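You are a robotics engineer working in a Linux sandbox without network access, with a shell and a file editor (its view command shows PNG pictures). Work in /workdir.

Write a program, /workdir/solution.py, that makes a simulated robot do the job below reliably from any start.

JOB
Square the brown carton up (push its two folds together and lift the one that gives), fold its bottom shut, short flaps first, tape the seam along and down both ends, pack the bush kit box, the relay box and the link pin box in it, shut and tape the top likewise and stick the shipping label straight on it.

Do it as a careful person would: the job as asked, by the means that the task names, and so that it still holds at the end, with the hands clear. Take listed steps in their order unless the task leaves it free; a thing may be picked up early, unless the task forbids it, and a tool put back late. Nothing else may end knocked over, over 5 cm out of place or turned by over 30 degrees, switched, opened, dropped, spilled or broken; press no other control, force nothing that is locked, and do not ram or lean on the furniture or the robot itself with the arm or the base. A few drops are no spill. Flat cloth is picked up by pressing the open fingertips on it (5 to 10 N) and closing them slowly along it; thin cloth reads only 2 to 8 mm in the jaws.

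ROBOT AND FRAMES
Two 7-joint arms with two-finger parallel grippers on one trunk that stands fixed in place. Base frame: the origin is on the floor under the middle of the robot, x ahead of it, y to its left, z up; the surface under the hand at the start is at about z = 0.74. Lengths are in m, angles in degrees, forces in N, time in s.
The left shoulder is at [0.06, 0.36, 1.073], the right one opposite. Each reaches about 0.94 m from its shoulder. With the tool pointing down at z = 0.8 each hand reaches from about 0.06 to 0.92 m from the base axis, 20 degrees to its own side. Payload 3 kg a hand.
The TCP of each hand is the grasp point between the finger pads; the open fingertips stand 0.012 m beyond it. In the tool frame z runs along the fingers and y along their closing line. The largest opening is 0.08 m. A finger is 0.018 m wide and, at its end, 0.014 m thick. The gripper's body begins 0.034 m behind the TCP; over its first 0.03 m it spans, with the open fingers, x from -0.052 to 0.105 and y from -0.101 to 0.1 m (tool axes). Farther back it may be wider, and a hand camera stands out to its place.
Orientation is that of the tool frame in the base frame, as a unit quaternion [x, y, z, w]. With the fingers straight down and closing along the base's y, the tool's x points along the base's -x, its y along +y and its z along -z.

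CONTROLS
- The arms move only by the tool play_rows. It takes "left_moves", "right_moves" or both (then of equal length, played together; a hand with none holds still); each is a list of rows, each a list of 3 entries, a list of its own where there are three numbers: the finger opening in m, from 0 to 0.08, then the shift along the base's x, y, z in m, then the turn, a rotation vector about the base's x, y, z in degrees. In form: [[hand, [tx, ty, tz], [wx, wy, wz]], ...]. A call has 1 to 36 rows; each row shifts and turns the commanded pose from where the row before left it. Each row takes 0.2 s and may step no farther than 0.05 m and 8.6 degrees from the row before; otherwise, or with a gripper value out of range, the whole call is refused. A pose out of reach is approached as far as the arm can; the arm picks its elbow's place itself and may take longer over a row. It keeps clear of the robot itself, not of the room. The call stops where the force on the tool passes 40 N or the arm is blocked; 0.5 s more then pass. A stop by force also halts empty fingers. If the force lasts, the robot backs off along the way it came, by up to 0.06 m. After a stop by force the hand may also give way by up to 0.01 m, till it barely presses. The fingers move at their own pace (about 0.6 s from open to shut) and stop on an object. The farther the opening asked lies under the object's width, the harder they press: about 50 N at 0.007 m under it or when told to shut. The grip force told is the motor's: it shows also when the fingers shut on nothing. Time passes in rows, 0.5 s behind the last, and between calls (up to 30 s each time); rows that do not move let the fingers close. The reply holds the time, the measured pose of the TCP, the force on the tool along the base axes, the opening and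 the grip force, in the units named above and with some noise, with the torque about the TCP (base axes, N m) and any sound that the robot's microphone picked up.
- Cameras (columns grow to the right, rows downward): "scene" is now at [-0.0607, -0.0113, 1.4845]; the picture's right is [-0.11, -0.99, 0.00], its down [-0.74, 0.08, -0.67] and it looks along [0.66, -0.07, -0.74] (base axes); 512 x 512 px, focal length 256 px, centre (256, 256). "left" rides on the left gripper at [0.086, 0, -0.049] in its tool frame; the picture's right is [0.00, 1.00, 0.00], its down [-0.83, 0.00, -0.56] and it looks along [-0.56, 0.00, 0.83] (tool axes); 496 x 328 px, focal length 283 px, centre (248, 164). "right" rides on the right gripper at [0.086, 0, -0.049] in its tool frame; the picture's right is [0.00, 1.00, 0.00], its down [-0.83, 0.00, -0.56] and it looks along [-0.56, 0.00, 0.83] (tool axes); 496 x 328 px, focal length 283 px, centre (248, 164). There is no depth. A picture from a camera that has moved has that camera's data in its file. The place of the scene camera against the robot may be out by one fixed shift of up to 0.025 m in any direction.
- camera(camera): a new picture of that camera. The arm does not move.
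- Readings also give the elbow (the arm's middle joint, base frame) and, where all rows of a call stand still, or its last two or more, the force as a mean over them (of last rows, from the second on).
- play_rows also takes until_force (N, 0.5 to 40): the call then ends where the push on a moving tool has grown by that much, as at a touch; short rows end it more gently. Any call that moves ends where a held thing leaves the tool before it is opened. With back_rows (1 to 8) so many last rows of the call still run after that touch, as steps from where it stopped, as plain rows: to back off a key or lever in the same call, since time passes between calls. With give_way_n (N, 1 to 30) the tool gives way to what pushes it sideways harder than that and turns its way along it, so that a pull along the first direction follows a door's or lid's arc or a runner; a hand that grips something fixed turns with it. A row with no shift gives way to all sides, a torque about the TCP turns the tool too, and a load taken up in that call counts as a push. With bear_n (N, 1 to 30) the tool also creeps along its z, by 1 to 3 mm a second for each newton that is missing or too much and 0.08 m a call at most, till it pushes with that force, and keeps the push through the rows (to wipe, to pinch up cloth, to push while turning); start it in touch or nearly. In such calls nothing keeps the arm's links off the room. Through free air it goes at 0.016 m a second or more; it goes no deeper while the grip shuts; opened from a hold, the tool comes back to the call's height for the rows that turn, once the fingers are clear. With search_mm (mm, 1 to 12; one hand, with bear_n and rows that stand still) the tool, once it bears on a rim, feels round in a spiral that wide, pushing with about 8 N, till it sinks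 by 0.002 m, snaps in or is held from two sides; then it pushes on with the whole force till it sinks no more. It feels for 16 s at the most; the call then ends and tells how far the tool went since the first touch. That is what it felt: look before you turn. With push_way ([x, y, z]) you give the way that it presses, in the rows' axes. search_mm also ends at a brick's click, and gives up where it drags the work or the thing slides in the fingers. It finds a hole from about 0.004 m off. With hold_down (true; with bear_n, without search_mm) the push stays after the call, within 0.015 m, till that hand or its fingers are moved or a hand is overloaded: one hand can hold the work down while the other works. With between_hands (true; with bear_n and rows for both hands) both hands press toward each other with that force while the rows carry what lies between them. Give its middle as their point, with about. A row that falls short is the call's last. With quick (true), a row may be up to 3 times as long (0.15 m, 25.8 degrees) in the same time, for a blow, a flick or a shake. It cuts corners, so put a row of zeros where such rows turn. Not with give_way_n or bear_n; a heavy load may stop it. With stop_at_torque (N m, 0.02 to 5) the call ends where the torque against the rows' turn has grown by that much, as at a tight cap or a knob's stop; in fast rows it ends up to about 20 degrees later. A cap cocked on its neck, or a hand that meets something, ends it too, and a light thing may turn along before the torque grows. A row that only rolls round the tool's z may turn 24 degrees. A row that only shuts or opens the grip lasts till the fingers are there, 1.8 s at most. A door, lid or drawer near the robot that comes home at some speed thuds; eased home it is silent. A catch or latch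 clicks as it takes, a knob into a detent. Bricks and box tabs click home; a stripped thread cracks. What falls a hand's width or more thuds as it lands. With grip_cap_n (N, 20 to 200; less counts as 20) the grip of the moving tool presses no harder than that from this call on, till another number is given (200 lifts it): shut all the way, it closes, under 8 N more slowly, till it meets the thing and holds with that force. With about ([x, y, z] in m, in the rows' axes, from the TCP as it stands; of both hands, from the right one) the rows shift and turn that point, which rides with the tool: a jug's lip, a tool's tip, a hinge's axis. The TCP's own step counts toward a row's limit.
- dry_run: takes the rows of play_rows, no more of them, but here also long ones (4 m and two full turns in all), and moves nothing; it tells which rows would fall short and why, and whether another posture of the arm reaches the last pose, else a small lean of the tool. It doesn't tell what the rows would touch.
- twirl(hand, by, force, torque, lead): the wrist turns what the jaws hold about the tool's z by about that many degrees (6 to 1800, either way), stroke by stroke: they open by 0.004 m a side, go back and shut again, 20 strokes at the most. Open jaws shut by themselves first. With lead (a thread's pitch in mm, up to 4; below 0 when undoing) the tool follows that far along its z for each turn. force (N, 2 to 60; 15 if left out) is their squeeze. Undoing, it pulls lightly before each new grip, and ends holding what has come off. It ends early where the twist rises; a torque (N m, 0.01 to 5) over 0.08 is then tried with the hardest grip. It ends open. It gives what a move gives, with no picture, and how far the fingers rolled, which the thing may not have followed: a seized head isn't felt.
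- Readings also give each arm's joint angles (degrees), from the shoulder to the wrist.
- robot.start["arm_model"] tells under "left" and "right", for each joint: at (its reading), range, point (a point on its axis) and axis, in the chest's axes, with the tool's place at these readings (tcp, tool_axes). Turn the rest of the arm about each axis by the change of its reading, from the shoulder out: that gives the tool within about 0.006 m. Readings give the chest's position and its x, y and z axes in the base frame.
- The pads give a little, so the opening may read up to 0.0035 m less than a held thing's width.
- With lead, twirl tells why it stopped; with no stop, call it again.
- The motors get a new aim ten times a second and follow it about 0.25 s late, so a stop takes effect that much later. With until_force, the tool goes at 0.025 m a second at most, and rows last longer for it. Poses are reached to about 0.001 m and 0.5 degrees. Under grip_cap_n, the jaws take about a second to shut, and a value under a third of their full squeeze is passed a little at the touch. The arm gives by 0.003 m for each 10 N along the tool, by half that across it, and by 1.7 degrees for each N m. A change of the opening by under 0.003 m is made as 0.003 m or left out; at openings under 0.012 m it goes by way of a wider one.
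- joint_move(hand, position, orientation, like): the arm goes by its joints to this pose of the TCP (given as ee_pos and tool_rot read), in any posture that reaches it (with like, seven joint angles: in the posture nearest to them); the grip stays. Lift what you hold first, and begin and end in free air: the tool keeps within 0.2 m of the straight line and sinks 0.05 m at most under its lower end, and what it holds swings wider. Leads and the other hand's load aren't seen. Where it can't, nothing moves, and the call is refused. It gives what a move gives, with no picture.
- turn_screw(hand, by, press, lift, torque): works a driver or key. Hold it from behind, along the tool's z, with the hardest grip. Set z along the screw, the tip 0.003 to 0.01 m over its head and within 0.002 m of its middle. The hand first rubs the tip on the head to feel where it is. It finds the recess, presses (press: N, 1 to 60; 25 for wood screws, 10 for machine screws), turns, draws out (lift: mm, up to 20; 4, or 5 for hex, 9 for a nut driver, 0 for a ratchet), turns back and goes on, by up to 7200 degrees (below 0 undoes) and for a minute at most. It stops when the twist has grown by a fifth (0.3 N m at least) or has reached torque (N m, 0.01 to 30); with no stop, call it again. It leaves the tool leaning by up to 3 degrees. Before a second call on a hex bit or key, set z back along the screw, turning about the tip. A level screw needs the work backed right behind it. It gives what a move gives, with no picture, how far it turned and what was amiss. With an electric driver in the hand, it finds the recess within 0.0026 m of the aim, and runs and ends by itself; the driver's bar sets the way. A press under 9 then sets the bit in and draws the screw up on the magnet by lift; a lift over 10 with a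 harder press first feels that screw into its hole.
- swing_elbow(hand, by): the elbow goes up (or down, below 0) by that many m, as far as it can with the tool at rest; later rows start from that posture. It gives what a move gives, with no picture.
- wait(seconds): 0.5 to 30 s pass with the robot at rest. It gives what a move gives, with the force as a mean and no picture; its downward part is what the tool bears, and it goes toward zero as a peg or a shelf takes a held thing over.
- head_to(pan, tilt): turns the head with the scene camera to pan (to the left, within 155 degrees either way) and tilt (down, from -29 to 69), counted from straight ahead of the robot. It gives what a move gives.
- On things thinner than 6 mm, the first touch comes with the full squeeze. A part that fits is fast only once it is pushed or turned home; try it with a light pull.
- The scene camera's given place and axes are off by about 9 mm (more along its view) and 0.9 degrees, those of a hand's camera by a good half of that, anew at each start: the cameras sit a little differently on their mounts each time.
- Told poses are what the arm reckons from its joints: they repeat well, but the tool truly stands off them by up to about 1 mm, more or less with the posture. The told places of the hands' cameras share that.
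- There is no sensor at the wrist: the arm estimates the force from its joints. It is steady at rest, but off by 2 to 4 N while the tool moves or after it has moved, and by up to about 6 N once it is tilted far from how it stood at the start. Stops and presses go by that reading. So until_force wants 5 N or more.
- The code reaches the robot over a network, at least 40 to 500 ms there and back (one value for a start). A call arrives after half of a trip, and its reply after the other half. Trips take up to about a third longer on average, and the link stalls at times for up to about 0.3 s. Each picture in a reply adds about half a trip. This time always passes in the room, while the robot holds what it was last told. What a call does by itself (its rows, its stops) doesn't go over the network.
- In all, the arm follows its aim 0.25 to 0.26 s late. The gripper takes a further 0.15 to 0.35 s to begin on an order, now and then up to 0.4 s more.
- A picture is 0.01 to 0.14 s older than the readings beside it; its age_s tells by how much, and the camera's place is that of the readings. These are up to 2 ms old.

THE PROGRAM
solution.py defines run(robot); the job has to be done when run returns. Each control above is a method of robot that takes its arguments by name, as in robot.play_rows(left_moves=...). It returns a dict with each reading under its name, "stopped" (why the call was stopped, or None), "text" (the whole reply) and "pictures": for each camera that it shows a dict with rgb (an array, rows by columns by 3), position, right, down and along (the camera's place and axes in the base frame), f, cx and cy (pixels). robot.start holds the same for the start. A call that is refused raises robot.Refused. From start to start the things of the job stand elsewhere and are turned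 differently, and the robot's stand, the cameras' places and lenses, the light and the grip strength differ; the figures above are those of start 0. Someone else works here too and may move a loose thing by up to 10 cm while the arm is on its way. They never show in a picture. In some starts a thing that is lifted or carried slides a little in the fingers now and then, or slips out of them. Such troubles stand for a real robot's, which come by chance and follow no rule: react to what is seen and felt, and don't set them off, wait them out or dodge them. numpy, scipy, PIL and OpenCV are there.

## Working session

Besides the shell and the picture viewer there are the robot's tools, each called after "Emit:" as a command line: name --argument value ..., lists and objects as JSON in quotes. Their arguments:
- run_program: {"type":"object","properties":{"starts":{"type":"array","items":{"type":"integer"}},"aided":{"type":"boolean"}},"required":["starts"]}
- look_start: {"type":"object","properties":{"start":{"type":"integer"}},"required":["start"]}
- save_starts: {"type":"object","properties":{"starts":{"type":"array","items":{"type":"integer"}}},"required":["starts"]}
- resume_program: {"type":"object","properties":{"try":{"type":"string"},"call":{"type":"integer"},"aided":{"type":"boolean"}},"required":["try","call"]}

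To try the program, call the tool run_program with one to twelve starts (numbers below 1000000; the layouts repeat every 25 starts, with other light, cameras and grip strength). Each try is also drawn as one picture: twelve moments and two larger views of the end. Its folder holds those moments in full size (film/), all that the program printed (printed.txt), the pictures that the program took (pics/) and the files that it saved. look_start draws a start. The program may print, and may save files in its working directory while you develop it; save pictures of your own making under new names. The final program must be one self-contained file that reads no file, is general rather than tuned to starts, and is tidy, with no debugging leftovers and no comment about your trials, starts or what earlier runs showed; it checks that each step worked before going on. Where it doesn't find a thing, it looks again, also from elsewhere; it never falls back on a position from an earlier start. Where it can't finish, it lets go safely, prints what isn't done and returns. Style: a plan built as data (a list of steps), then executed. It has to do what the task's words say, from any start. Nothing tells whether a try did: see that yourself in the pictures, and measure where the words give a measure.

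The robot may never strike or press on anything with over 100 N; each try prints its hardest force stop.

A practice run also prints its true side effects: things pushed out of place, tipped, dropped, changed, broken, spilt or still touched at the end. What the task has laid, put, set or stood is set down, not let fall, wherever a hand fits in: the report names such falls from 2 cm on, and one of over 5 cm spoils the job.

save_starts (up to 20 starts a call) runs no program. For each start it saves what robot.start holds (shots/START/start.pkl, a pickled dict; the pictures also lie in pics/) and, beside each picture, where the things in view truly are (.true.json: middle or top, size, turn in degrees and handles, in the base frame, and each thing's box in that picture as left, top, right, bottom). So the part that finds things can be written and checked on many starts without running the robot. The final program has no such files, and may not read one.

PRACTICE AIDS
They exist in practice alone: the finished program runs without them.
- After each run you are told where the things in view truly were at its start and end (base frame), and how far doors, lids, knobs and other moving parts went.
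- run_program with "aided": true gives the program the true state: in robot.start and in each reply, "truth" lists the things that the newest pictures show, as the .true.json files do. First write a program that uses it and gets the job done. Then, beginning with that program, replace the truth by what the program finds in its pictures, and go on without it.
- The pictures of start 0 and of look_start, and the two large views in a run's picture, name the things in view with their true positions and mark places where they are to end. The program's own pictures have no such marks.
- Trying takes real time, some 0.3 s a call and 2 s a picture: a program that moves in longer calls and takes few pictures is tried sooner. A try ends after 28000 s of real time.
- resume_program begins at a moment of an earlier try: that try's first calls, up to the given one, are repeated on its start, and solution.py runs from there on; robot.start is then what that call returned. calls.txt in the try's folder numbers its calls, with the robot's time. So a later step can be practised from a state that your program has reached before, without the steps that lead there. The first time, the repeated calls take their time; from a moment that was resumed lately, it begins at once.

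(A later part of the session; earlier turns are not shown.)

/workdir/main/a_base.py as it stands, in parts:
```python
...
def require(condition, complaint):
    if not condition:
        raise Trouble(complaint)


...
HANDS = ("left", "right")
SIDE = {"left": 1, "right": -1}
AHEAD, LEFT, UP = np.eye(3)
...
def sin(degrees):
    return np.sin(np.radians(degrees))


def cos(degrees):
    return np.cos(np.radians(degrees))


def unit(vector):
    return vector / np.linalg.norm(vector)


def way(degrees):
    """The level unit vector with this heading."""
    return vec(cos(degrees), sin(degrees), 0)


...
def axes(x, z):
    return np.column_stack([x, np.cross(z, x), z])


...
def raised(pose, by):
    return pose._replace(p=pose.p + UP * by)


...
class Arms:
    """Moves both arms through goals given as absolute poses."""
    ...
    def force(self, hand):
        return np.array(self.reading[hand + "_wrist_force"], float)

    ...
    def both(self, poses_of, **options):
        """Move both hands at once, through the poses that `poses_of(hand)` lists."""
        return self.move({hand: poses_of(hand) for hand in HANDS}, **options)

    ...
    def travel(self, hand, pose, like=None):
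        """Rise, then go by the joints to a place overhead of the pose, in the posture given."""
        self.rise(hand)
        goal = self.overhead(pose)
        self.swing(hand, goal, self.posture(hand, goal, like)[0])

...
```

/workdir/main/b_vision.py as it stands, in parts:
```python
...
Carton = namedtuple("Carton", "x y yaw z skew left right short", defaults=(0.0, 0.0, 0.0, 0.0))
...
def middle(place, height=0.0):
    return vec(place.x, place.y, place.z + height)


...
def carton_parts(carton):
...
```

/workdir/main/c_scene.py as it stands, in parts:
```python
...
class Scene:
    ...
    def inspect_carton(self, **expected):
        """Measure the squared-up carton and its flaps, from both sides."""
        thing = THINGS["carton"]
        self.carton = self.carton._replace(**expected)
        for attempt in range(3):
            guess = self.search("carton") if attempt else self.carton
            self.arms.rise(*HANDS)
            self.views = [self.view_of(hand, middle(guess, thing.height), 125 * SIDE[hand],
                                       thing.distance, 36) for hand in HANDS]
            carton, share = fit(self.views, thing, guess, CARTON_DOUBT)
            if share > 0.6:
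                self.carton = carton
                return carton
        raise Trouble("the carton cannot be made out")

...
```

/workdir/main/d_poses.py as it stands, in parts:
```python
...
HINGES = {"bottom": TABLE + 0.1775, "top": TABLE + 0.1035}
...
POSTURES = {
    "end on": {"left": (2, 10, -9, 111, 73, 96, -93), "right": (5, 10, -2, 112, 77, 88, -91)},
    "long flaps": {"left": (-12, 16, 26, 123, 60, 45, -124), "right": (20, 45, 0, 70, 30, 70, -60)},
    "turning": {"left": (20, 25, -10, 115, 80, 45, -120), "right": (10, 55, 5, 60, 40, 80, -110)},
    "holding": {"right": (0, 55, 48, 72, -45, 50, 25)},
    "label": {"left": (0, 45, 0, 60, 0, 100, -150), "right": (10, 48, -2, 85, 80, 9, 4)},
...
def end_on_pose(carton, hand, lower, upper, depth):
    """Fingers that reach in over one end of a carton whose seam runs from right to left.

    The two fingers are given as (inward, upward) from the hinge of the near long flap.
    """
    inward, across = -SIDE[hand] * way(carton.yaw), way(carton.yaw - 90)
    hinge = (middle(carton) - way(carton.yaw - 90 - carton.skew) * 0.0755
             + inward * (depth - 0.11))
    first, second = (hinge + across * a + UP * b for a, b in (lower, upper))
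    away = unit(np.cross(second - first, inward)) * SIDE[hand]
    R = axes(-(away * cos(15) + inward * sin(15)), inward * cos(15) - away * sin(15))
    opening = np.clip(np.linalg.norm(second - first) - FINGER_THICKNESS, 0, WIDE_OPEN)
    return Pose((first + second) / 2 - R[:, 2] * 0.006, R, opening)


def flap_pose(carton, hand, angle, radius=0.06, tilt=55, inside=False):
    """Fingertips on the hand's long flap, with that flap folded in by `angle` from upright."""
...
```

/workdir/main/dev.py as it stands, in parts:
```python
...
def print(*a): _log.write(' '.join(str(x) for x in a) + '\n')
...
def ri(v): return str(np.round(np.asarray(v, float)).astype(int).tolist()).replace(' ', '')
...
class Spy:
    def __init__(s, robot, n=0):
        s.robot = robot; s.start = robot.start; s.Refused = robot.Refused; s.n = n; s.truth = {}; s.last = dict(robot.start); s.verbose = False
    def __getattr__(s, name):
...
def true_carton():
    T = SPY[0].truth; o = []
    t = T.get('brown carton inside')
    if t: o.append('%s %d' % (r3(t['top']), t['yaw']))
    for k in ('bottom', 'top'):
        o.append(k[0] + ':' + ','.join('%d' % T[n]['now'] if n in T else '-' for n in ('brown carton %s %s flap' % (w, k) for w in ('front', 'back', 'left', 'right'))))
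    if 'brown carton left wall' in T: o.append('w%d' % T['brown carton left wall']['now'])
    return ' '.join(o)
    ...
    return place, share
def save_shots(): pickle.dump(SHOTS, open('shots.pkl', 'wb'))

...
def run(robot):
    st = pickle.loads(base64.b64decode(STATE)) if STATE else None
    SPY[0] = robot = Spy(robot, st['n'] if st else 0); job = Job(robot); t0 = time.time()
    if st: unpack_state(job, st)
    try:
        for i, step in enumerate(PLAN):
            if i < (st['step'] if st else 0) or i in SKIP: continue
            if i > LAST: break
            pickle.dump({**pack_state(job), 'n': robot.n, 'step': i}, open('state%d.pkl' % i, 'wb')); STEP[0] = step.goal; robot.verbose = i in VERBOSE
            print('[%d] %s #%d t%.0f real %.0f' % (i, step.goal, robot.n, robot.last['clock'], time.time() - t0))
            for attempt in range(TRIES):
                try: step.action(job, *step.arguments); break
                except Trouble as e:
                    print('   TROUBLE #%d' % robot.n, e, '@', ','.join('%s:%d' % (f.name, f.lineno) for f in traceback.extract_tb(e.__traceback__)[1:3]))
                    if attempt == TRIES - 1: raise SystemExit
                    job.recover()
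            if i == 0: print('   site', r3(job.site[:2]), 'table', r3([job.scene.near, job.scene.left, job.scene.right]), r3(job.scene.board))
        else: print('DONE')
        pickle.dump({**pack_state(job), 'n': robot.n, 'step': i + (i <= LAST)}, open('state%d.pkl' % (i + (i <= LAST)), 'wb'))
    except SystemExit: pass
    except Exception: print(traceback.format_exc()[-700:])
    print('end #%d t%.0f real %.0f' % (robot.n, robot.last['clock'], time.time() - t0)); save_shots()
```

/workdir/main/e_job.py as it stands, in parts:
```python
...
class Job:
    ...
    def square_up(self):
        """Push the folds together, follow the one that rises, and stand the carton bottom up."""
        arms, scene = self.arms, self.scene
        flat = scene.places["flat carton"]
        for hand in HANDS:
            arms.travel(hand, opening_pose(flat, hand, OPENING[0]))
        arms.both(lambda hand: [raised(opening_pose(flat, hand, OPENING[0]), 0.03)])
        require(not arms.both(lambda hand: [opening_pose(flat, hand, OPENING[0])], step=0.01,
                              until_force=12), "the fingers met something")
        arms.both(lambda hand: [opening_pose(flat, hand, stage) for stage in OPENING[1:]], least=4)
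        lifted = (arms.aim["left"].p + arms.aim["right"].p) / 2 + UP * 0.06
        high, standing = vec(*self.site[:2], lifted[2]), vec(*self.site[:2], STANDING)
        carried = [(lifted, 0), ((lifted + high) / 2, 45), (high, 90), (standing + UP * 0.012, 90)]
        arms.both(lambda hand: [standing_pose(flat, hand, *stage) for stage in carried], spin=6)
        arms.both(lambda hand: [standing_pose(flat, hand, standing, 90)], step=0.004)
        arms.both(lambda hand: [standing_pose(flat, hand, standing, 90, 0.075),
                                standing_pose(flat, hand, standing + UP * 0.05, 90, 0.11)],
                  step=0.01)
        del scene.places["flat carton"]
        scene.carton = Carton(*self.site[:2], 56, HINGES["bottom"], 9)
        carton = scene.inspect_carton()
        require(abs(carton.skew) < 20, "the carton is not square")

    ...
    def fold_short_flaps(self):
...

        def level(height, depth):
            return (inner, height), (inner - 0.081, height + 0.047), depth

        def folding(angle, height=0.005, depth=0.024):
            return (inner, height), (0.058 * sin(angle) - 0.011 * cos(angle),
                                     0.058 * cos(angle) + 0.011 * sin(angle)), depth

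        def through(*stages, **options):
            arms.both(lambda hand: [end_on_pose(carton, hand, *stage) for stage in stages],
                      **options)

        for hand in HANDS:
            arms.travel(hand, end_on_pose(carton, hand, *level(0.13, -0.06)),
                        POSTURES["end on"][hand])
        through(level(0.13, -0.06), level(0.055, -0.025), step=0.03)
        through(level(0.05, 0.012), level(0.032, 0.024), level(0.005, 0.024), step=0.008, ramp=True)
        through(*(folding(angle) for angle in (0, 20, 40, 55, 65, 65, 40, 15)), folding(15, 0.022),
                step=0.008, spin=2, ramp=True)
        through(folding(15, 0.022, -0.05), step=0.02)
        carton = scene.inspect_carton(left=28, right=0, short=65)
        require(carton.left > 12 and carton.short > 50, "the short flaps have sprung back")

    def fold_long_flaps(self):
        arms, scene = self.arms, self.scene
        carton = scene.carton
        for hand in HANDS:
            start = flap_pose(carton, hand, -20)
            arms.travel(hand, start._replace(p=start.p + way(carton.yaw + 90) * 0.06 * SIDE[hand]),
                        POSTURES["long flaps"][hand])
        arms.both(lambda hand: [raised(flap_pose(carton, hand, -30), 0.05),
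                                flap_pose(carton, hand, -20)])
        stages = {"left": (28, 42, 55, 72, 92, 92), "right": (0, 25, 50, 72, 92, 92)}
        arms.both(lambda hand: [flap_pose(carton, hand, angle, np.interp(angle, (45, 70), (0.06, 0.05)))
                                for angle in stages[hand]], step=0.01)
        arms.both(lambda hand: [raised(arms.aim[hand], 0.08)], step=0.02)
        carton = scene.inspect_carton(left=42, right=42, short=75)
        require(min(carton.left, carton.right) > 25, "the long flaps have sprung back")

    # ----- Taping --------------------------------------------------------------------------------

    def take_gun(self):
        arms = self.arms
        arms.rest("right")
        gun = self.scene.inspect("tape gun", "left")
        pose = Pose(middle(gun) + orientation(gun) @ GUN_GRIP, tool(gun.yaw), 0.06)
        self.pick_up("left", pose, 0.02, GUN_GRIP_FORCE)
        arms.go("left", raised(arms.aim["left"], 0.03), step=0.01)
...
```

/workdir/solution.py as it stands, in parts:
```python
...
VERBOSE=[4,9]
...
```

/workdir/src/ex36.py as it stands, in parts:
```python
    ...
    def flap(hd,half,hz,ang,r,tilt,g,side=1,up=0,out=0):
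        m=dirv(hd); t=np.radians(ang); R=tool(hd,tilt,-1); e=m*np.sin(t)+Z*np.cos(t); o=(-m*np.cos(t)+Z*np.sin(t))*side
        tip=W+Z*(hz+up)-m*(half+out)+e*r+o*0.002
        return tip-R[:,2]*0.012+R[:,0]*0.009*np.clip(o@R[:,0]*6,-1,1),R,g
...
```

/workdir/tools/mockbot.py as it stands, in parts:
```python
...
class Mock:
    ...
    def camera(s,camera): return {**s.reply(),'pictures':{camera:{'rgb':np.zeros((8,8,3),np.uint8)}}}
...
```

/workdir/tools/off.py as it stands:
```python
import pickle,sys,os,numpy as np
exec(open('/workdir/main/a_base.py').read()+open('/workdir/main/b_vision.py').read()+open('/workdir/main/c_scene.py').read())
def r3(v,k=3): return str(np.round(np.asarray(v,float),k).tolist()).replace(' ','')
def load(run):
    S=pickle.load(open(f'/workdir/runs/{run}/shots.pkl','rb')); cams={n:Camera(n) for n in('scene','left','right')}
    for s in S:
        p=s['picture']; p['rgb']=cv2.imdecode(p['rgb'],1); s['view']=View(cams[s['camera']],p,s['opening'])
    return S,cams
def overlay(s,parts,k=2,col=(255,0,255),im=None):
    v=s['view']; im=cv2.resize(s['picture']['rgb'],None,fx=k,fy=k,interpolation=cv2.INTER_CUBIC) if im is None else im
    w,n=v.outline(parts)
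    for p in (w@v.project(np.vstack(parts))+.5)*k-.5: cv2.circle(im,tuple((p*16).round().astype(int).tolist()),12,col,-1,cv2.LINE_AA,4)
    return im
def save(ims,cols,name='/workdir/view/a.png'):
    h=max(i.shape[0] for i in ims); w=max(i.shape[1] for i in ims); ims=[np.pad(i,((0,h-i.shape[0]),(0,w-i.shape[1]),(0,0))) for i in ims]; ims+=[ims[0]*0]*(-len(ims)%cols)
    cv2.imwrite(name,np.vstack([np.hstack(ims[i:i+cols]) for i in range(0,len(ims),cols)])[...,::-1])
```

View /workdir/runs/058_start4/film.png

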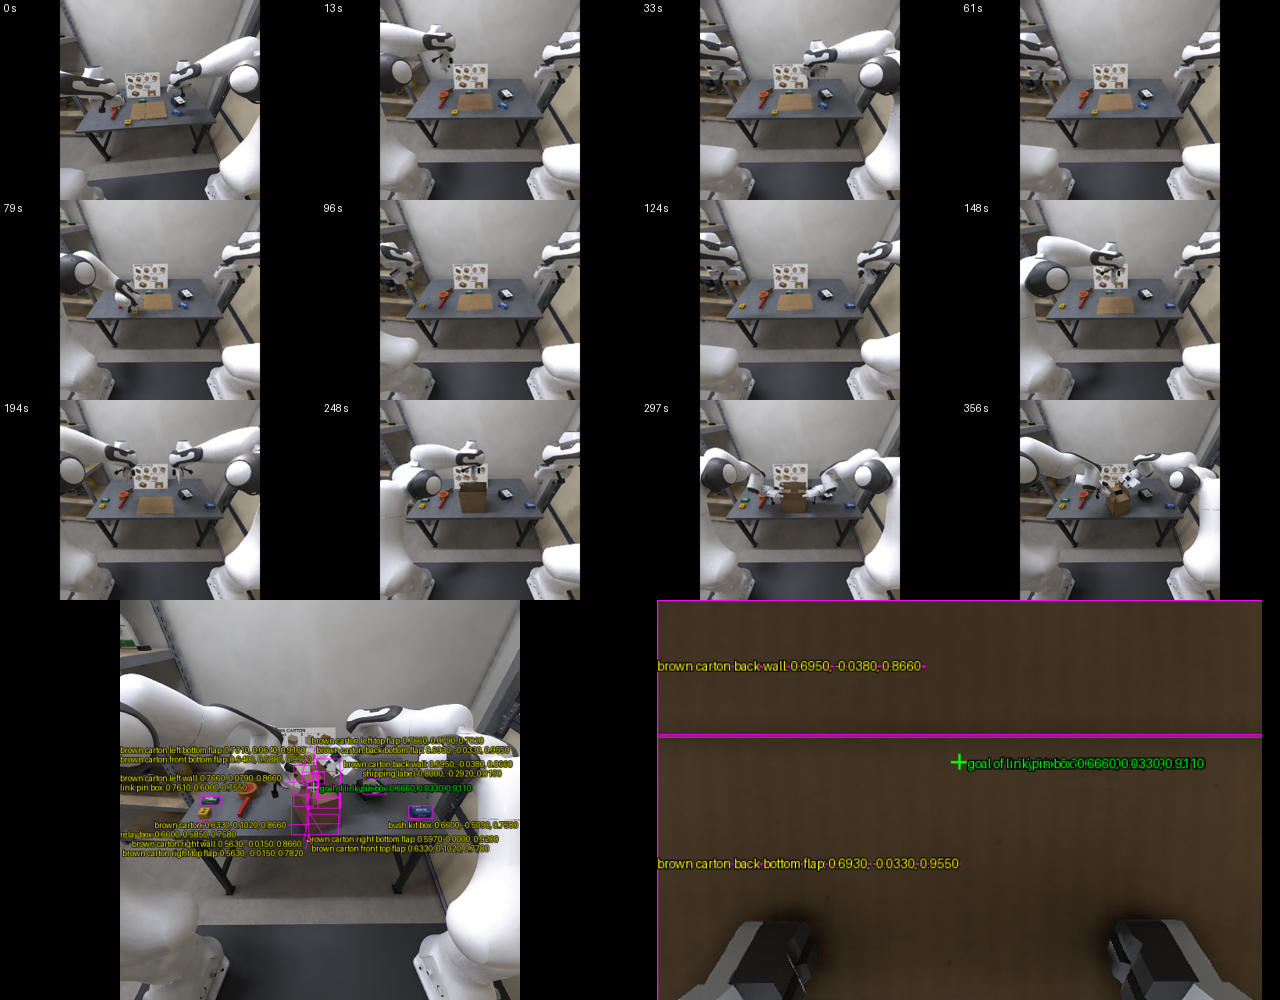

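```bash
cd /workdir && wc -l src/ex1[5-9].py src/ex2[0-3].py; for k in 21 22 23; do echo "#### $k"; cut -c1-250 src/ex$k.py; done
```

```text
   23 src/ex15.py
   33 src/ex16.py
   46 src/ex17.py
   25 src/ex18.py
   17 src/ex19.py
   14 src/ex20.py
   13 src/ex21.py
   16 src/ex22.py
   28 src/ex23.py
  215 total
#### 21
def run(robot):
    b=Bot(robot)
    C=A(0.703,0.082,0.9185); d=dirv(10); n=dirv(100); KB=('tape','inside','back bottom','front bottom')
    def to(tag,s,h,psi,look=False,**kw):
        b.go('left',gp(C+d*s+Z*h,d,psi),**{'step':0.005,'turn':3,**kw})
        print(tag,'s%.3f h%.3f psi%d'%(s,h,psi),'Fl d%.1f z%.1f Tn%.2f; Fr d%.1f z%.1f'%(b.force('left')@d,b.force('left')[2],A(b.last['left_ft_torque'])@n,b.force('right')@d,b.force('right')[2]),np.round(b.last['left_joint angles']).astype(int).toli
        if look: b.tr(name=tag,keys=KB)
    for a in (0,30,60,90):
        t=np.radians(a); to('c%d'%a,-0.1125-0.0105*np.cos(t),0.0105*np.sin(t),-10)
    to('t1',-0.09,0.009,-10); to('t2',-0.065,0.009,-10,True)
    b.go('right',(b.cmd['right'][0]+Z*0.02,None),step=0.005); b.tr(name='lift',keys=KB)
    b.go('right',(b.cmd['right'][0]+Z*0.06-n*0.15,None)); b.tr(name='off',keys=KB)
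    to('t3',-0.03,0.009,-5,True); to('t4',0.03,0.009,10,True); to('t5',0.09,0.009,25,True)
#### 22
def run(robot):
    b=Bot(robot)
    C=A(0.7035,0.0825,0.9185); d=dirv(11); n=dirv(101); KB=('tape','inside')
    def to(tag,s,h,psi,look=False,**kw):
        b.go('left',gp(C+d*s+Z*h,d,psi),**{'step':0.005,'turn':3,**kw})
        print(tag,'s%.3f h%.3f psi%d'%(s,h,psi),'Fl d%.1f z%.1f Tn%.2f; Fr d%.1f z%.1f'%(b.force('left')@d,b.force('left')[2],A(b.last['left_ft_torque'])@n,b.force('right')@d,b.force('right')[2]),np.round(b.last['left_joint angles']).astype(int).toli
        if look: b.tr(name=tag,keys=KB)
    R=tool(101,45); tip=C-n*0.03-d*0.02
    b.go('right',(tip+Z*0.04-R[:,2]*0.012,R,0.06)); b.go('right',(tip+Z*0.001-R[:,2]*0.012,R,0.06),step=0.01); status(b,'hold',1)
    to('t',0.10,0.0135,25)
    b.both([(b.cmd['left'][0]-d*0.06,None)],[(b.cmd['right'][0]-d*0.06,None)],step=0.005); b.tr(name='drag',keys=KB)
    C=C-d*0.06
    to('t',0.10,0.009,35);to('t',0.1125,0.0095,48,True)
    for a in (30,60,90):
        t=np.radians(a); to('c%d'%a,0.1125+0.008*np.sin(t),0.0095*np.cos(t),48)
    for h in (0.015,0.03,0.05): to('w%d'%(h*1000),0.1125+0.006,-h,48,True)
#### 23
def run(robot):
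    b=Bot(robot); K={h:Kin(robot.start,h) for h in('left','right')}
    C=A(0.699,0.067,0.9185); d=dirv(25); n=dirv(115); KB=('back bottom','front bottom','tape','inside')
    R=tool(25,15); tip=C+d*0.035
    jmove(b,'right',tip+Z*0.10-R[:,2]*0.012,R,[11,46,35,69,-32,59,-157]); status(b,'r',1)
    b.go('right',(tip+Z*0.06-R[:,2]*0.012,R,0.08))
    b.ramp=True
    for h,g in((0.03,0.08),(0.015,0.06),(0.005,0.04),(-0.002,0.03)):
        b.go('right',(tip+Z*h-R[:,2]*0.012,R,g),step=0.005); status(b,'h%g'%h); b.tr(name='h%d'%(h*1000),keys=KB)
    def to(tag,s,h,psi,look=False,**kw):
        b.go('left',gp(C+d*s+Z*h,d,psi),**{'step':0.005,'turn':3,**kw})
        print(tag,'s%.3f h%.3f psi%d'%(s,h,psi),'Fl d%.1f z%.1f Tn%.2f; Fr d%.1f z%.1f'%(b.force('left')@d,b.force('left')[2],A(b.last['left_ft_torque'])@n,b.force('right')@d,b.force('right')[2]),np.round(b.last['left_joint angles']).astype(int).toli
        if look: b.tr(name=tag,keys=KB)
    p2,R2=gp(C-d*0.16+Z*0.05,d,-10); b.go('left',(p2+n*0.15,R2)); status(b,'a',1)
    to('pre',-0.15,-0.055,-10,step=0.04); to('pre',-0.135,-0.055,-10,True); to('in',-0.120,-0.055,-10,True); to('up',-0.120,-0.004,-10)
    for a in (30,60,90):
        t=np.radians(a); to('c%d'%a,-0.113-0.010*np.cos(t),0.0115*np.sin(t),-10)
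    to('t1',-0.09,0.010,-10); to('t2',-0.075,0.010,-10,True)
    b.go('right',(b.cmd['right'][0]+Z*0.02,None),step=0.005); b.tr(name='lift',keys=KB)
    b.go('right',(b.cmd['right'][0]+Z*0.03-n*0.2,None)); 
    to('t3',-0.03,0.010,0); to('t4',0.03,0.010,15); to('t5',0.08,0.010,35,True)
    R=tool(105,45); tip=C-n*0.045-d*0.02
    jmove(b,'right',tip+Z*0.1-n*0.1-R[:,2]*0.012,R,[41,44,-23,83,70,66,66])
    b.go('right',(tip+Z*0.03-R[:,2]*0.012,R,0.06)); b.go('right',(tip+Z*0.001-R[:,2]*0.012,R,0.06),step=0.01); status(b,'hold',1)
    to('t6',0.113,0.010,48,True)
    for a in (30,60,90):
        t=np.radians(a); to('c%d'%a,0.113+0.009*np.sin(t),0.010*np.cos(t),48)
    for h in (0.015,0.03,0.05): to('w%d'%(h*1000),0.113+0.007,-h,48,True)
```

```bash
cd /workdir && for k in 17 18 19; do echo "#### $k"; cut -c1-250 src/ex$k.py; done; for d in runs/02[0-9]_start0 runs/03[0-2]_start0; do for k in 17 18 19; do tail -5 $d/solution.py | cmp -s - <(tail -5 src/ex$k.py) && echo $d ex$k; done; done
```

```text
#### 17
def run(robot):
    b=Bot(robot)
    u=dirv(-86); v=np.cross(Z,u); C=A(0.692,0.0445,0.9175)
    K=('bottom flap','left wall','front top','back top')
    def hand(s,k,a,bb,depth,tilt=15):
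        # a,bb: (lateral,height) of the two finger centres from the long flap's hinge
        e=u*s; m=v*k; H=C-e*0.11-m*0.0755+e*depth
        Pa=H+m*a[0]+Z*a[1]; Pb=H+m*bb[0]+Z*bb[1]; L=np.linalg.norm(Pb-Pa); y=(Pb-Pa)/L
        up=np.cross(y,e); up*=np.sign(up[2]+1e-9*(up@m)); t=np.radians(tilt)
        z=e*np.cos(t)-up*np.sin(t); x=(up*np.cos(t)+e*np.sin(t))*(-k)
        return (Pa+Pb)/2-z*0.006,np.column_stack([x,np.cross(z,x),z]),float(np.clip(L-0.014,0,0.08))
    def to(tag,k,a,bb,depth,look=True,tilt=15,**kw):
        b.both([hand(1,k,a,bb,depth,tilt)],[hand(-1,k,a,bb,depth,tilt)],**{'step':0.008,'turn':4,**kw}); status(b,tag)
        if look: b.tr(name=tag+'_%d'%k,keys=K)
    def B(g,r=0.058): g=np.radians(g); return A(r*np.sin(g)-0.011*np.cos(g),r*np.cos(g)+0.011*np.sin(g))
    D=A(-0.081,0.047); dp=0.024; k=1
    a=A(0.058,0.13); to('up',k,a,a+D,-0.06,False,step=0.04,turn=8)
    a=A(0.058,0.055); to('pre',k,a,a+D,-0.025,False,step=0.03); b.ramp=True
    for h,dd in((0.05,0.012),(0.032,dp),(0.005,dp)):
        a=A(0.058,h); to('s%d'%(h*1000),k,a,a+D,dd,h<0.01)
    for g in(0,20,40,55,65): to('g%d'%g,k,a,B(g),dp,g>10,turn=2)
    to('rel',k,a,B(40),dp,False,turn=2);to('rel',k,a,B(15),dp,False,turn=2)
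    a=A(0.058,0.022); to('lift',k,a,B(15),dp)
    to('out',k,a,B(15),-0.05,step=0.02); b.ramp=False
    b.both([(b.cmd['left'][0]+Z*0.15,None)],[(b.cmd['right'][0]+Z*0.15,None)]); b.tr()
    C=A(b.truth['brown carton inside']['top']); C[2]=0.916
    R=frame(-Z,np.cross(-Z,-u))
    b.both([(C+v*0.0765+Z*0.13,R,0.04)],[(A(0.55,-0.3,1.1),DOWN)])
    b.go('left',(C+v*0.0765+Z*0.055,None)); b.go('left',(None,None,0.0)); b.show('pinch')
    C2=A(0.70,0.06,0.916); way=[]
    for f in np.linspace(0,1,10)[1:]:
        Q=rot(Z,-69*f); way.append((C+(C2-C)*f+Q@v*0.0765+Z*0.056,Q@R))
    b.go('left',*way); status(b,'turned',1); b.go('left',(None,None,0.04)); b.go('left',(b.cmd['left'][0]+Z*0.07,None),(A(0.6,0.25,1.1),None)); b.tr(name='t')
    d=dirv(25); n=dirv(115); be=np.radians(55)
    def pose(s,ang,r):
        m=-n*s
        z=m*np.sin(be)-Z*np.cos(be); x=-m*np.cos(be)-Z*np.sin(be); R=np.column_stack([x,np.cross(z,x),z])
        t=np.radians(ang); e=m*np.sin(t)+Z*np.cos(t); o=-m*np.cos(t)+Z*np.sin(t)
        tip=C2+Z*0.002-m*0.076+e*r+o*0.002
        return tip-z*0.012+x*0.009*np.clip((35-ang)/10,-1,1),R,0.08
    l,r=pose(1,-15,0.06),pose(-1,-15,0.06)
    b.both([(l[0]+Z*0.10+n*0.06,l[1],0.08)],[(r[0]+Z*0.10-n*0.06,r[1],0.08)]);b.both([l],[r]); status(b,'pre',1)
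    def to(a1,a2,r,look=True):
        b.both([pose(1,a1,r)],[pose(-1,a2,r)],step=0.01); status(b,'a%d'%a1)
        if look: b.tr(name='a%d'%a1,keys=K)
    for a1,a2,r in((28,0,0.06),(42,25,0.06),(55,50,0.055),(72,72,0.05),(92,92,0.05)): to(a1,a2,r)
#### 18
def run(robot):
    b=Bot(robot)
    u=dirv(-86); v=np.cross(Z,u); C=A(0.692,0.0445,0.9175)
    K=('bottom flap','left wall','front top','back top')
    C=A(0.7065,0.0455,0.916); u=dirv(-85.4); v=np.cross(Z,u)
    R=frame(-Z,np.cross(-Z,-u))
    b.both([(C+v*0.0765+Z*0.13,R,0.04)],[(A(0.55,-0.3,1.1),DOWN)])
    b.go('left',(C+v*0.0765+Z*0.055,None)); b.go('left',(None,None,0.0)); b.show('pinch')
    C2=A(0.70,0.06,0.916); way=[]
    for f in np.linspace(0,1,10)[1:]:
        Q=rot(Z,-69*f); way.append((C+(C2-C)*f+Q@v*0.0765+Z*0.056,Q@R))
    b.go('left',*way); status(b,'turned',1); b.go('left',(None,None,0.04)); b.go('left',(b.cmd['left'][0]+Z*0.07,None),(A(0.6,0.25,1.1),None)); b.tr(name='t')
    d=dirv(25); n=dirv(115); be=np.radians(55)
    def pose(s,ang,r):
        m=-n*s
        z=m*np.sin(be)-Z*np.cos(be); x=-m*np.cos(be)-Z*np.sin(be); R=np.column_stack([x,np.cross(z,x),z])
        t=np.radians(ang); e=m*np.sin(t)+Z*np.cos(t); o=-m*np.cos(t)+Z*np.sin(t)
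        tip=C2+Z*0.002-m*0.076+e*r+o*0.002
        return tip-z*0.012+x*0.009*np.clip((35-ang)/10,-1,1),R,0.08
    l,r=pose(1,-15,0.06),pose(-1,-15,0.06)
    b.both([(l[0]+Z*0.10+n*0.06,l[1],0.08)],[(r[0]+Z*0.10-n*0.06,r[1],0.08)]);b.both([l],[r]); status(b,'pre',1)
    def to(a1,a2,r,look=True):
        b.both([pose(1,a1,r)],[pose(-1,a2,r)],step=0.01); status(b,'a%d'%a1)
        if look: b.tr(name='a%d'%a1,keys=K)
    for a1,a2,r in((28,0,0.06),(42,25,0.06),(55,50,0.055),(72,72,0.05),(92,92,0.05)): to(a1,a2,r)
#### 19
def run(robot):
    b=Bot(robot); K={h:Kin(robot.start,h) for h in('left','right')}
    C=A(0.699,0.067,0.9195); d=dirv(25); n=dirv(115); KB=('bottom flap','left wall','tape','inside')
    b.both([(b.cmd['left'][0]+Z*0.06+n*0.02,None),(b.cmd['left'][0]+Z*0.18+n*0.08,None)],[(b.cmd['right'][0]+Z*0.06-n*0.02,None),(b.cmd['right'][0]+Z*0.18-n*0.08,None)],step=0.02)
    b.tr(name='rel',keys=KB)
    G=rot(Z,-4); c=A(0.818,0.395,0.769); p=c+G@GP; R=G@DOWN
    jmove(b,'left',p+Z*0.25,R,[10.9,-4.3,4.5,124.2,0.4,60.0,15.2])
    b.go('left',(p+Z*0.05,R,0.06)); b.go('left',(p,R),step=0.02); b.go('left',(p,R,0.0),n=5); b.go('left',(p+Z*0.3,R),step=0.03)
    R=tool(80,45); tip=C+d*0.06
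    jmove(b,'right',tip+Z*0.12-R[:,2]*0.012,R,[30,46,-4,82,86,46,64]); status(b,'r',1)
    b.go('right',(tip+Z*0.075-R[:,2]*0.012,R,0.08))
    b.ramp=True
    for h,g in((0.045,0.07),(0.025,0.05),(0.008,0.03),(0.002,0.02)):
        b.go('right',(tip+Z*h-R[:,2]*0.012,R,g),step=0.005); status(b,'h%g'%h); b.tr(name='h%d'%(h*1000),keys=KB)
    r0=C-d*(0.1125+0.0125+0.02)-Z*0.05
    p2,R2=gp(r0+Z*0.15,d,-30); q,e=K['left'].ik(p2,R2,np.radians([-10,13,29,120,114,58,50])); print(np.degrees(q).round(),e)
    jmove(b,'left',p2,R2,np.degrees(q)); b.go('left',gp(r0,d,-30)); b.note(robot.wait(seconds=1)); status(b,'near',1); b.tr(name='near',keys=KB+('gun',))
runs/026_start0 ex17
runs/026_start0 ex18
runs/027_start0 ex17
runs/027_start0 ex18
runs/028_start0 ex19
```

```bash
cd /workdir && cut -c1-210 runs/026_start0/log.txt | sed 's/brown carton //g' | tail -42; echo; cut -c1-210 runs/027_start0/log.txt | sed 's/brown carton //g' | tail -14
```

```text
up l F[-2, 1, -2] r F[-2, 2, -1]
pre l F[-2, 2, -3] r F[-3, 1, -1]
s50 l F[-2, 9, -3] r F[-1, -6, -1]
s32 l F[-1, 2, 6] r F[-4, 1, 7]
s5 l F[-2, -4, 7] r F[-2, 6, 6]
    C backB=-1.5; C backT=-0.4; C frontB=-1.5; C frontT=1.7; C left wall=92.4; C leftB=89.8; C rightB=90.2
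g0 l F[-3, -2, 8] r F[-3, 3, 8]
g20 l F[-6, 1, 15] r F[-2, 1, 9]
    C backB=-1.4; C backT=3.2; C frontB=19.3; C frontT=-2.0; C left wall=92.2; C leftB=85.4; C rightB=87.7
g40 l F[-4, 3, 14] r F[-2, -1, 11]
    C backB=-1.4; C backT=3.9; C frontB=35.3; C frontT=-2.8; C left wall=90.8; C leftB=84.2; C rightB=86.5
g55 l F[-8, 9, 22] r F[0, 0, 15]
    C backB=-1.4; C backT=5.6; C frontB=46.0; C frontT=-4.5; C left wall=90.8; C leftB=85.8; C rightB=87.4
g65 l F[-4, 4, 16] r F[-3, -4, 13]
    C backB=-1.4; C backT=6.1; C frontB=55.3; C frontT=-4.9; C left wall=90.8; C leftB=86.8; C rightB=88.0
rel l F[-3, 4, 12] r F[-2, -3, 12]
rel l F[-2, 5, 8] r F[-5, -2, 9]
lift l F[-2, 3, -3] r F[-4, 3, -2]
    C backB=-1.4; C backT=1.6; C frontB=23.6; C frontT=-1.3; C left wall=90.2; C leftB=82.4; C rightB=83.6
out l F[-1, 2, -3] r F[-3, 0, -2]
    C backB=-1.4; C backT=1.6; C frontB=23.6; C frontT=-1.3; C left wall=90.2; C leftB=82.4; C rightB=83.6
    C back wall=89.8; C backB=-1.4; C backT=1.6; C frontB=23.6; C frontT=-1.3; C left wall=90.2; C leftB=82.4; C leftT=0.0; C right wall=90.2; C rightB=83.6; C@[0.63, 0.039, 0.866],-85.0,90

pinch t=76.4 l: p[0.7825, 0.0518, 0.9707] e[0, 0, 0] F[-0.3, -0.1, -0.2] g0.0033/49.8 r: p[0.5501, -0.2998, 1.0991] e[0, 0, -1] F[-0.3, 1.1, -1.1] g0.0512/0.1
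turned l F[1, 0, -1] e[0, 0, -1] q[14, 51, 26, 60, -20, 73, -118]; r F[0, 1, -1] e[0, 0, -1] q[-71, -34, 68, 124, 33, 73, -18];
    C back wall=89.8; C backB=-0.1; C frontB=22.6; C frontT=-0.0; C inside@[0.7, 0.06, 0.911],-155.0,None; C left wall=90.2; C leftB=82.1; C leftT=0.0; C right wall=90.2; C rightB=83.3; C rightT=-0.0; C@[0.667,
pre l F[-1, 0, -3] e[1, 0, 0] q[-12, 16, 26, 123, 83, 35, -124]; r F[-1, 1, -2] e[0, 1, -1] q[-146, -64, 133, 55, 90, 104, -118];
a28 l F[-3, 6, -1] r F[-1, -3, -3]
    C backB=5.5; C backT=1.1; C frontB=23.2; C frontT=-0.1; C left wall=90.2; C leftB=82.1; C rightB=83.4
a42 l F[-10, 20, -4] r F[6, -17, 8]
    C backB=25.6; C backT=2.5; C frontB=26.3; C frontT=-0.1; C left wall=89.9; C leftB=83.1; C rightB=83.7
a55 l F[-4, 9, 2] r F[3, -5, -1]
    C backB=40.4; C backT=0.4; C frontB=57.4; C frontT=4.4; C left wall=90.0; C leftB=87.5; C rightB=87.6
a72 l F[0, 3, 5] r F[-2, 2, 7]
    C backB=64.9; C backT=1.0; C frontB=71.0; C frontT=4.1; C left wall=90.0; C leftB=88.4; C rightB=88.5
a92 l F[-1, 2, 4] r F[-1, 0, 6]
    C backB=88.3; C backT=1.9; C frontB=88.5; C frontT=3.2; C left wall=90.0; C leftB=89.6; C rightB=89.6
```

```bash
cd /workdir && python - <<'E'
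p='main/d_poses.py'; s=open(p).read()
i=s.index('    inward, across = -SIDE[hand]'); j=s.index('    opening = np.clip(np.linalg')
s=s[:i]+'''    inward, across = -SIDE[hand] * way(carton.yaw), way(carton.yaw - 90)
    pointing = inward * cos(15) - UP * sin(15)
    hinge = (middle(carton) - way(carton.yaw - 90 - carton.skew) * 0.0755
             + inward * (depth - 0.11))
    first, second = (hinge + across * a + UP * b + inward * (b - lower[1]) * sin(15) / cos(15)
                     for a, b in (lower, upper))
    R = axes(unit(np.cross(first - second, pointing)) * SIDE[hand], pointing)
'''+s[j:]
open(p,'w').write(s)
p='main/e_job.py'; s=open(p).read()
i=s.index('        def level(height'); j=s.index('    def fold_long_flaps')
s=s[:i]+'''        def level(height, depth):
            return (inner, height), (inner - 0.081, height + 0.047), depth

        def folding(angle, lower=(inner, 0.004), depth=0.024):
            return lower, (0.058 * sin(angle) - 0.011 * cos(angle),
                           0.058 * cos(angle) + 0.011 * sin(angle)), depth

        def through(*stages, **options):
            arms.both(lambda hand: [end_on_pose(carton, hand, *stage) for stage in stages],
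                      **options)

        for hand in HANDS:
            arms.travel(hand, end_on_pose(carton, hand, *level(0.13, -0.06)),
                        POSTURES["end on"][hand])
        through(level(0.13, -0.06), level(0.055, -0.025), step=0.03)
        through(level(0.05, 0.012), level(0.032, 0.024), level(0.005, 0.024), step=0.008, ramp=True)
        through(*(folding(angle) for angle in (0, 20, 40, 58)), folding(64, (0.066, 0.012)),
                folding(72, (0.09, 0.016)), folding(92, (0.105, 0.018)), folding(60, (0.105, 0.025)),
                folding(25, (0.1, 0.035)), step=0.008, spin=3, ramp=True)
        through(folding(25, (0.1, 0.035), -0.06), step=0.02)
        carton = scene.inspect_carton(left=40, right=0, short=85)
        require(carton.left > 20 and carton.short > 50, "the short flaps have sprung back")

'''+s[j:]
s=s.replace('56, HINGES["bottom"], 9)','53, HINGES["bottom"], -9)')
open(p,'w').write(s)
p='main/dev.py'; s=open(p).read()
s=s.replace('''def save_shots''','''_move = Arms.move
def traced_move(self, paths, *a, **kw):
    if not SPY[0] or not SPY[0].trace or 'until_force' in kw or 'bear_n' in kw: return _move(self, paths, *a, **kw)
    for goals in zip(*paths.values()):
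        _move(self, {h: [g] for h, g in zip(paths, goals)}, *a, **kw)
        if kw.get('step', 1) <= 0.02:
            self.robot.camera(camera='scene'); print('   #%d' % SPY[0].n, *['%s%s' % (h[0], ri(self.force(h))) for h in paths], true_carton())
    return False
Arms.move = traced_move
def save_shots''').replace("s.verbose = False","s.verbose = s.trace = False").replace("robot.verbose = i in VERBOSE","robot.verbose = i in VERBOSE; robot.trace = i in TRACE")
open(p,'w').write(s)
p='tools/B'; s=open(p).read()
s=s.replace('''\\nSKIP=''','''\\nTRACE=[{o.get('t','')}]\\nSKIP=''')
open(p,'w').write(s)
E
tools/B from=058:6 last=9 t=6,8,9
```

```text
resume 058_start4 call 130 | calls.txt: 163 356.0 s play_rows
```

Emit:
resume_program --try "058_start4" --call 130 --aided true

```text
start 4: the program ran to its end; ended at 372 s after 55 calls; force stops 0; side effects: none; picture: runs/059_start4/film.png
truly, at the start (base frame, m): brown carton middle [0.74, 0.127, 0.742], turned -90.0 degrees; bush kit box middle [0.668, -0.238, 0.758], turned -120.0 degrees; brown carton inside top [0.695, 0.127, 0.818], turned -90.0 degrees; relay box middle [0.574, 0.24, 0.758], turned 89.0 degrees; link pin box middle [0.898, 0.127, 0.755], turned 98.0 degrees; shipping label middle [0.8, -0.292, 0.815], turned -70.0 degrees; brown carton right bottom flap middle [0.656, -0.058, 0.744], turned to -0.0 degrees (shut 90.0, open 0.0); label feeder middle [0.824, -0.284, 0.777], turned -70.0 degrees; brown carton back bottom flap middle [0.652, -0.023, 0.751], turned to 0.0 degrees (shut 90.0, open 0.0); brown carton right wall middle [0.741, -0.058, 0.744], turned to 2.0 degrees (shut 90.0, open 0.0); brown carton back wall middle [0.741, -0.022, 0.751], turned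 to 178.0 degrees (shut 90.0, open 0.0); brown carton left bottom flap middle [0.655, 0.162, 0.748], turned to 0.0 degrees (shut 90.0, open 0.0); brown carton right top flap middle [0.826, -0.057, 0.744], turned to -0.0 degrees (shut 90.0, open 0.0); brown carton front bottom flap middle [0.651, 0.127, 0.742], turned to 0.0 degrees (shut 90.0, open 0.0); brown carton back top flap middle [0.829, -0.022, 0.751], turned to 0.0 degrees (shut 90.0, open 0.0); brown carton left wall middle [0.739, 0.163, 0.748], turned to 2.0 degrees (shut 90.0, open 0.0)
truly, at the end (base frame, m): brown carton middle [0.618, 0.054, 0.865], turned -89.0 degrees; bush kit box middle [0.66, -0.509, 0.758], turned -90.0 degrees; brown carton inside top [0.695, 0.056, 0.911], turned -89.0 degrees; relay box middle [0.66, 0.585, 0.758], turned 0.0 degrees; link pin box middle [0.761, 0.6, 0.755], turned 90.0 degrees; shipping label middle [0.8, -0.292, 0.815], turned -70.0 degrees; brown carton front bottom flap middle [0.641, 0.055, 0.947], turned to 37.2 degrees (shut 90.0, open 0.0); brown carton right bottom flap middle [0.698, -0.02, 0.917], turned to 83.1 degrees (shut 90.0, open 0.0); brown carton left bottom flap middle [0.692, 0.127, 0.914], turned to 88.0 degrees (shut 90.0, open 0.0); brown carton back bottom flap middle [0.772, 0.053, 0.955], turned to -1.3 degrees (shut 90.0, open 0.0); brown carton right wall middle [0.698, -0.058, 0.866], turned to 88.0 degrees (shut 90.0, open 0.0); brown carton left wall middle [0.693, 0.166, 0.866], turned to 88.0 degrees (shut 90.0, open 0.0); brown carton back wall middle [0.772, 0.053, 0.866], turned to 92.0 degrees (shut 90.0, open 0.0); brown carton right top flap middle [0.698, -0.058, 0.781], turned to -0.2 degrees (shut 90.0, open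 0.0); brown carton left top flap middle [0.693, 0.166, 0.781], turned to 0.0 degrees (shut 90.0, open 0.0)
truly, parts that move: brown carton right bottom flap turns from 90 (shut) to 0 (open) degrees: -0 at the start, -0 to 91.3 on the way, 83.1 at the end; brown carton back bottom flap turns from 90 (shut) to 0 (open) degrees: 0 at the start, -2.2 to 0 on the way, -1.3 at the end; brown carton right wall turns from 90 (shut) to 0 (open) degrees: 2 at the start, 2 to 135 on the way, 88 at the end; brown carton back wall turns from 90 (shut) to 0 (open) degrees: 178 at the start, 45 to 178 on the way, 92 at the end; brown carton left bottom flap turns from 90 (shut) to 0 (open) degrees: 0 at the start, 0 to 92.8 on the way, 88 at the end; brown carton right top flap turns from 90 (shut) to 0 (open) degrees: -0 at the start, -0.2 to -0 on the way, -0.2 at the end; brown carton front bottom flap turns from 90 (shut) to 0 (open) degrees: 0 at the start, -2.3 to 73.9 on the way, 37.2 at the end; brown carton back top flap turns from 90 (shut) to 0 (open) degrees: 0 at the start, 0 to 0.9 on the way, 0.9 at the end
```

```bash
cd /workdir && W=170 tools/L 90
```

```text
/workdir/runs/059_start4/
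[6] fold the short bottom flaps #130 t285 real 0
   #136 l[0,8,-1] r[0,-5,3] [0.662,0.062,0.911] -91 b:0,0,20,20 t:0,-,0,0 w84
   #138 l[1,3,8] r[2,-1,12] [0.662,0.062,0.911] -91 b:-2,-2,45,44 t:0,-,0,0 w84
   #140 l[1,-2,8] r[0,4,7] [0.661,0.057,0.911] -91 b:0,-1,89,90 t:1,-,0,0 w87
   #142 l[-2,0,6] r[-2,5,8] [0.66,0.056,0.911] -91 b:6,-1,92,91 t:0,-,0,0 w87
   #144 l[1,0,6] r[-3,4,11] [0.661,0.057,0.911] -90 b:22,-1,92,90 t:0,-,0,0 w87
   #146 l[1,-2,8] r[-4,2,12] [0.663,0.056,0.911] -91 b:38,-1,90,88 t:-1,-,0,0 w88
   #148 l[-2,-2,7] r[1,4,13] [0.662,0.056,0.911] -90 b:55,-1,89,88 t:-1,-,0,0 w88
   #150 l[-1,-2,2] r[-3,2,6] [0.671,0.056,0.911] -91 b:57,-1,88,86 t:-2,-,0,0 w88
   #152 l[0,-1,1] r[-5,3,10] [0.681,0.053,0.911] -91 b:63,-1,88,87 t:-4,-,0,0 w88
   #154 l[5,-7,18] r[-2,9,19] [0.694,0.054,0.912] -90 b:73,-1,89,88 t:-25,-,0,0 w88
   #156 l[0,1,-4] r[-1,1,0] [0.695,0.056,0.911] -89 b:37,-1,88,83 t:-11,-,0,0 w88
   #158 l[2,1,-2] r[0,1,1] [0.695,0.056,0.911] -89 b:37,-1,88,83 t:-11,-,0,0 w88
   #160 l[1,1,-2] r[-1,0,-1] [0.695,0.056,0.911] -89 b:37,-1,88,83 t:-11,-,0,0 w88
   fit carton [0.6833,0.0548] 92.0 z0.917 [3,51,-8,92] q0.59 | true [0.695,0.056,0.911] -89 b:37,-1,88,83 t:-11,0,0,0 w88
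   fit carton [0.6834,0.0545] 91.6 z0.917 [2,52,-8,95] q0.58 | true [0.695,0.056,0.911] -89 b:37,-1,88,83 t:-11,0,0,0 w88
   fit carton [0.6834,0.0544] 91.6 z0.917 [2,52,-8,96] q0.58 | true [0.695,0.056,0.911] -89 b:37,-1,88,83 t:-11,0,0,0 w88
   TROUBLE #185 the carton cannot be made out @ fold_short_flaps:1302,inspect_carton:852
end #185 t371 real 76
```

```bash
cd /workdir && cat > /tmp/v1.py <<'E'
exec(open('/workdir/tools/off.py').read())
S,cams=load('058_start4'); st=pickle.load(open('/workdir/runs/058_start4/state8.pkl','rb'))
for k,(m,t) in st['cams'].items(): cams[k].mount=m
ims=[]
for a,c in ((S[-4:-2],Carton(.673,.0571,89.9,.9175,1,25,1,72)),(S[-2:],Carton(.6601,.0385,25.5,.9175,3,25,2,86))):
    ims+=[overlay(s,carton_parts(c),k=1.5) for s in a]
save(ims,2)
E
python /tmp/v1.py
```

```text
(no output)
```

View /workdir/view/a.png

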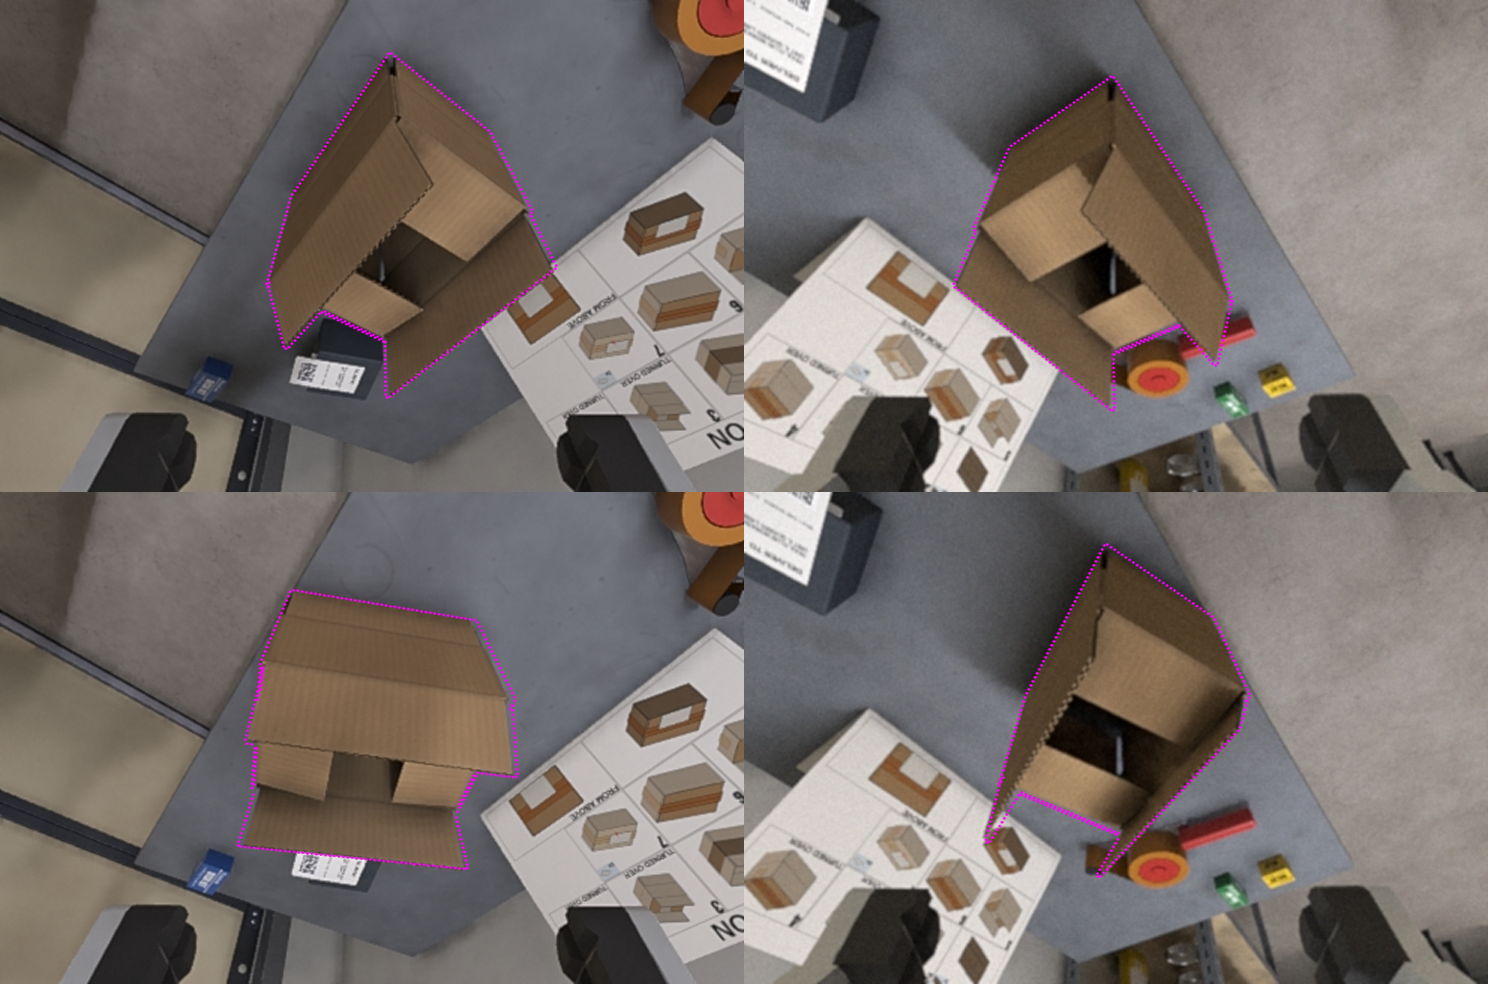

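```bash
cd /workdir && python - <<'E'
p='main/e_job.py'; s=open(p).read()
i=s.index('        def folding(angle, lower'); j=s.index('    # ----- Taping')
s=s[:i]+'''        def folding(angle, height=0.004, depth=0.024):
            return (inner, height), (0.058 * sin(angle) - 0.011 * cos(angle),
                                     0.058 * cos(angle) + 0.011 * sin(angle)), depth

        def through(*stages, **options):
            arms.both(lambda hand: [end_on_pose(carton, hand, *stage) for stage in stages],
                      **options)

        for hand in HANDS:
            arms.travel(hand, end_on_pose(carton, hand, *level(0.13, -0.06)),
                        POSTURES["end on"][hand])
        through(level(0.13, -0.06), level(0.055, -0.025), step=0.03)
        through(level(0.05, 0.012), level(0.032, 0.024), level(0.005, 0.024), step=0.008, ramp=True)
        through(*(folding(angle) for angle in (0, 20, 40, 58, 70, 45, 20)), folding(20, 0.02),
                step=0.008, spin=3, ramp=True)
        through(folding(20, 0.02, -0.06), step=0.02)
        carton = scene.inspect_carton(left=32, right=0, short=85)
        require(carton.left > 15 and carton.short > 50, "the short flaps have sprung back")

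    def fold_long_flaps(self):
        """Fold the left flap while the right hand backs the carton, and then the right flap."""
        arms, scene = self.arms, self.scene
        carton = scene.carton

        def through(*stages, **options):
            arms.both(lambda hand: [flap_pose(carton, hand, *stage[hand == "right"])
                                    for stage in stages], **options)

        for hand in HANDS:
            arms.travel(hand, flap_pose(carton, hand, -40), POSTURES["long flaps"][hand])
        through(((-40, 0.09), (-40, 0.09)), ((0, 0.06), (-40, 0.03, 40)))
        through(((carton.left - 8,), (0, 0.004, 40)), ((50,), (0, 0.004, 40)),
                ((68, 0.055), (0, 0.004, 40)), ((68, 0.055), (-12, 0.06, 48)),
                ((68, 0.055), (25,)), ((68, 0.055), (50, 0.055)), ((75, 0.05), (72, 0.05)),
                ((92, 0.05), (92, 0.05)), step=0.008)
        arms.both(lambda hand: [raised(arms.aim[hand], 0.08)], step=0.02)
        carton = scene.inspect_carton(left=42, right=42, short=85)
        require(min(carton.left, carton.right) > 28, "the long flaps have sprung back")

'''+s[j:]
open(p,'w').write(s)
p='main/c_scene.py'; s=open(p).read()
s=s.replace("if share > 0.6:\n                self.carton","if share > 0.45:\n                self.carton")
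open(p,'w').write(s)
E
tools/B from=058:6 last=9 t=6,8,9
```

```text
resume 058_start4 call 130 | calls.txt: 163 356.0 s play_rows
```

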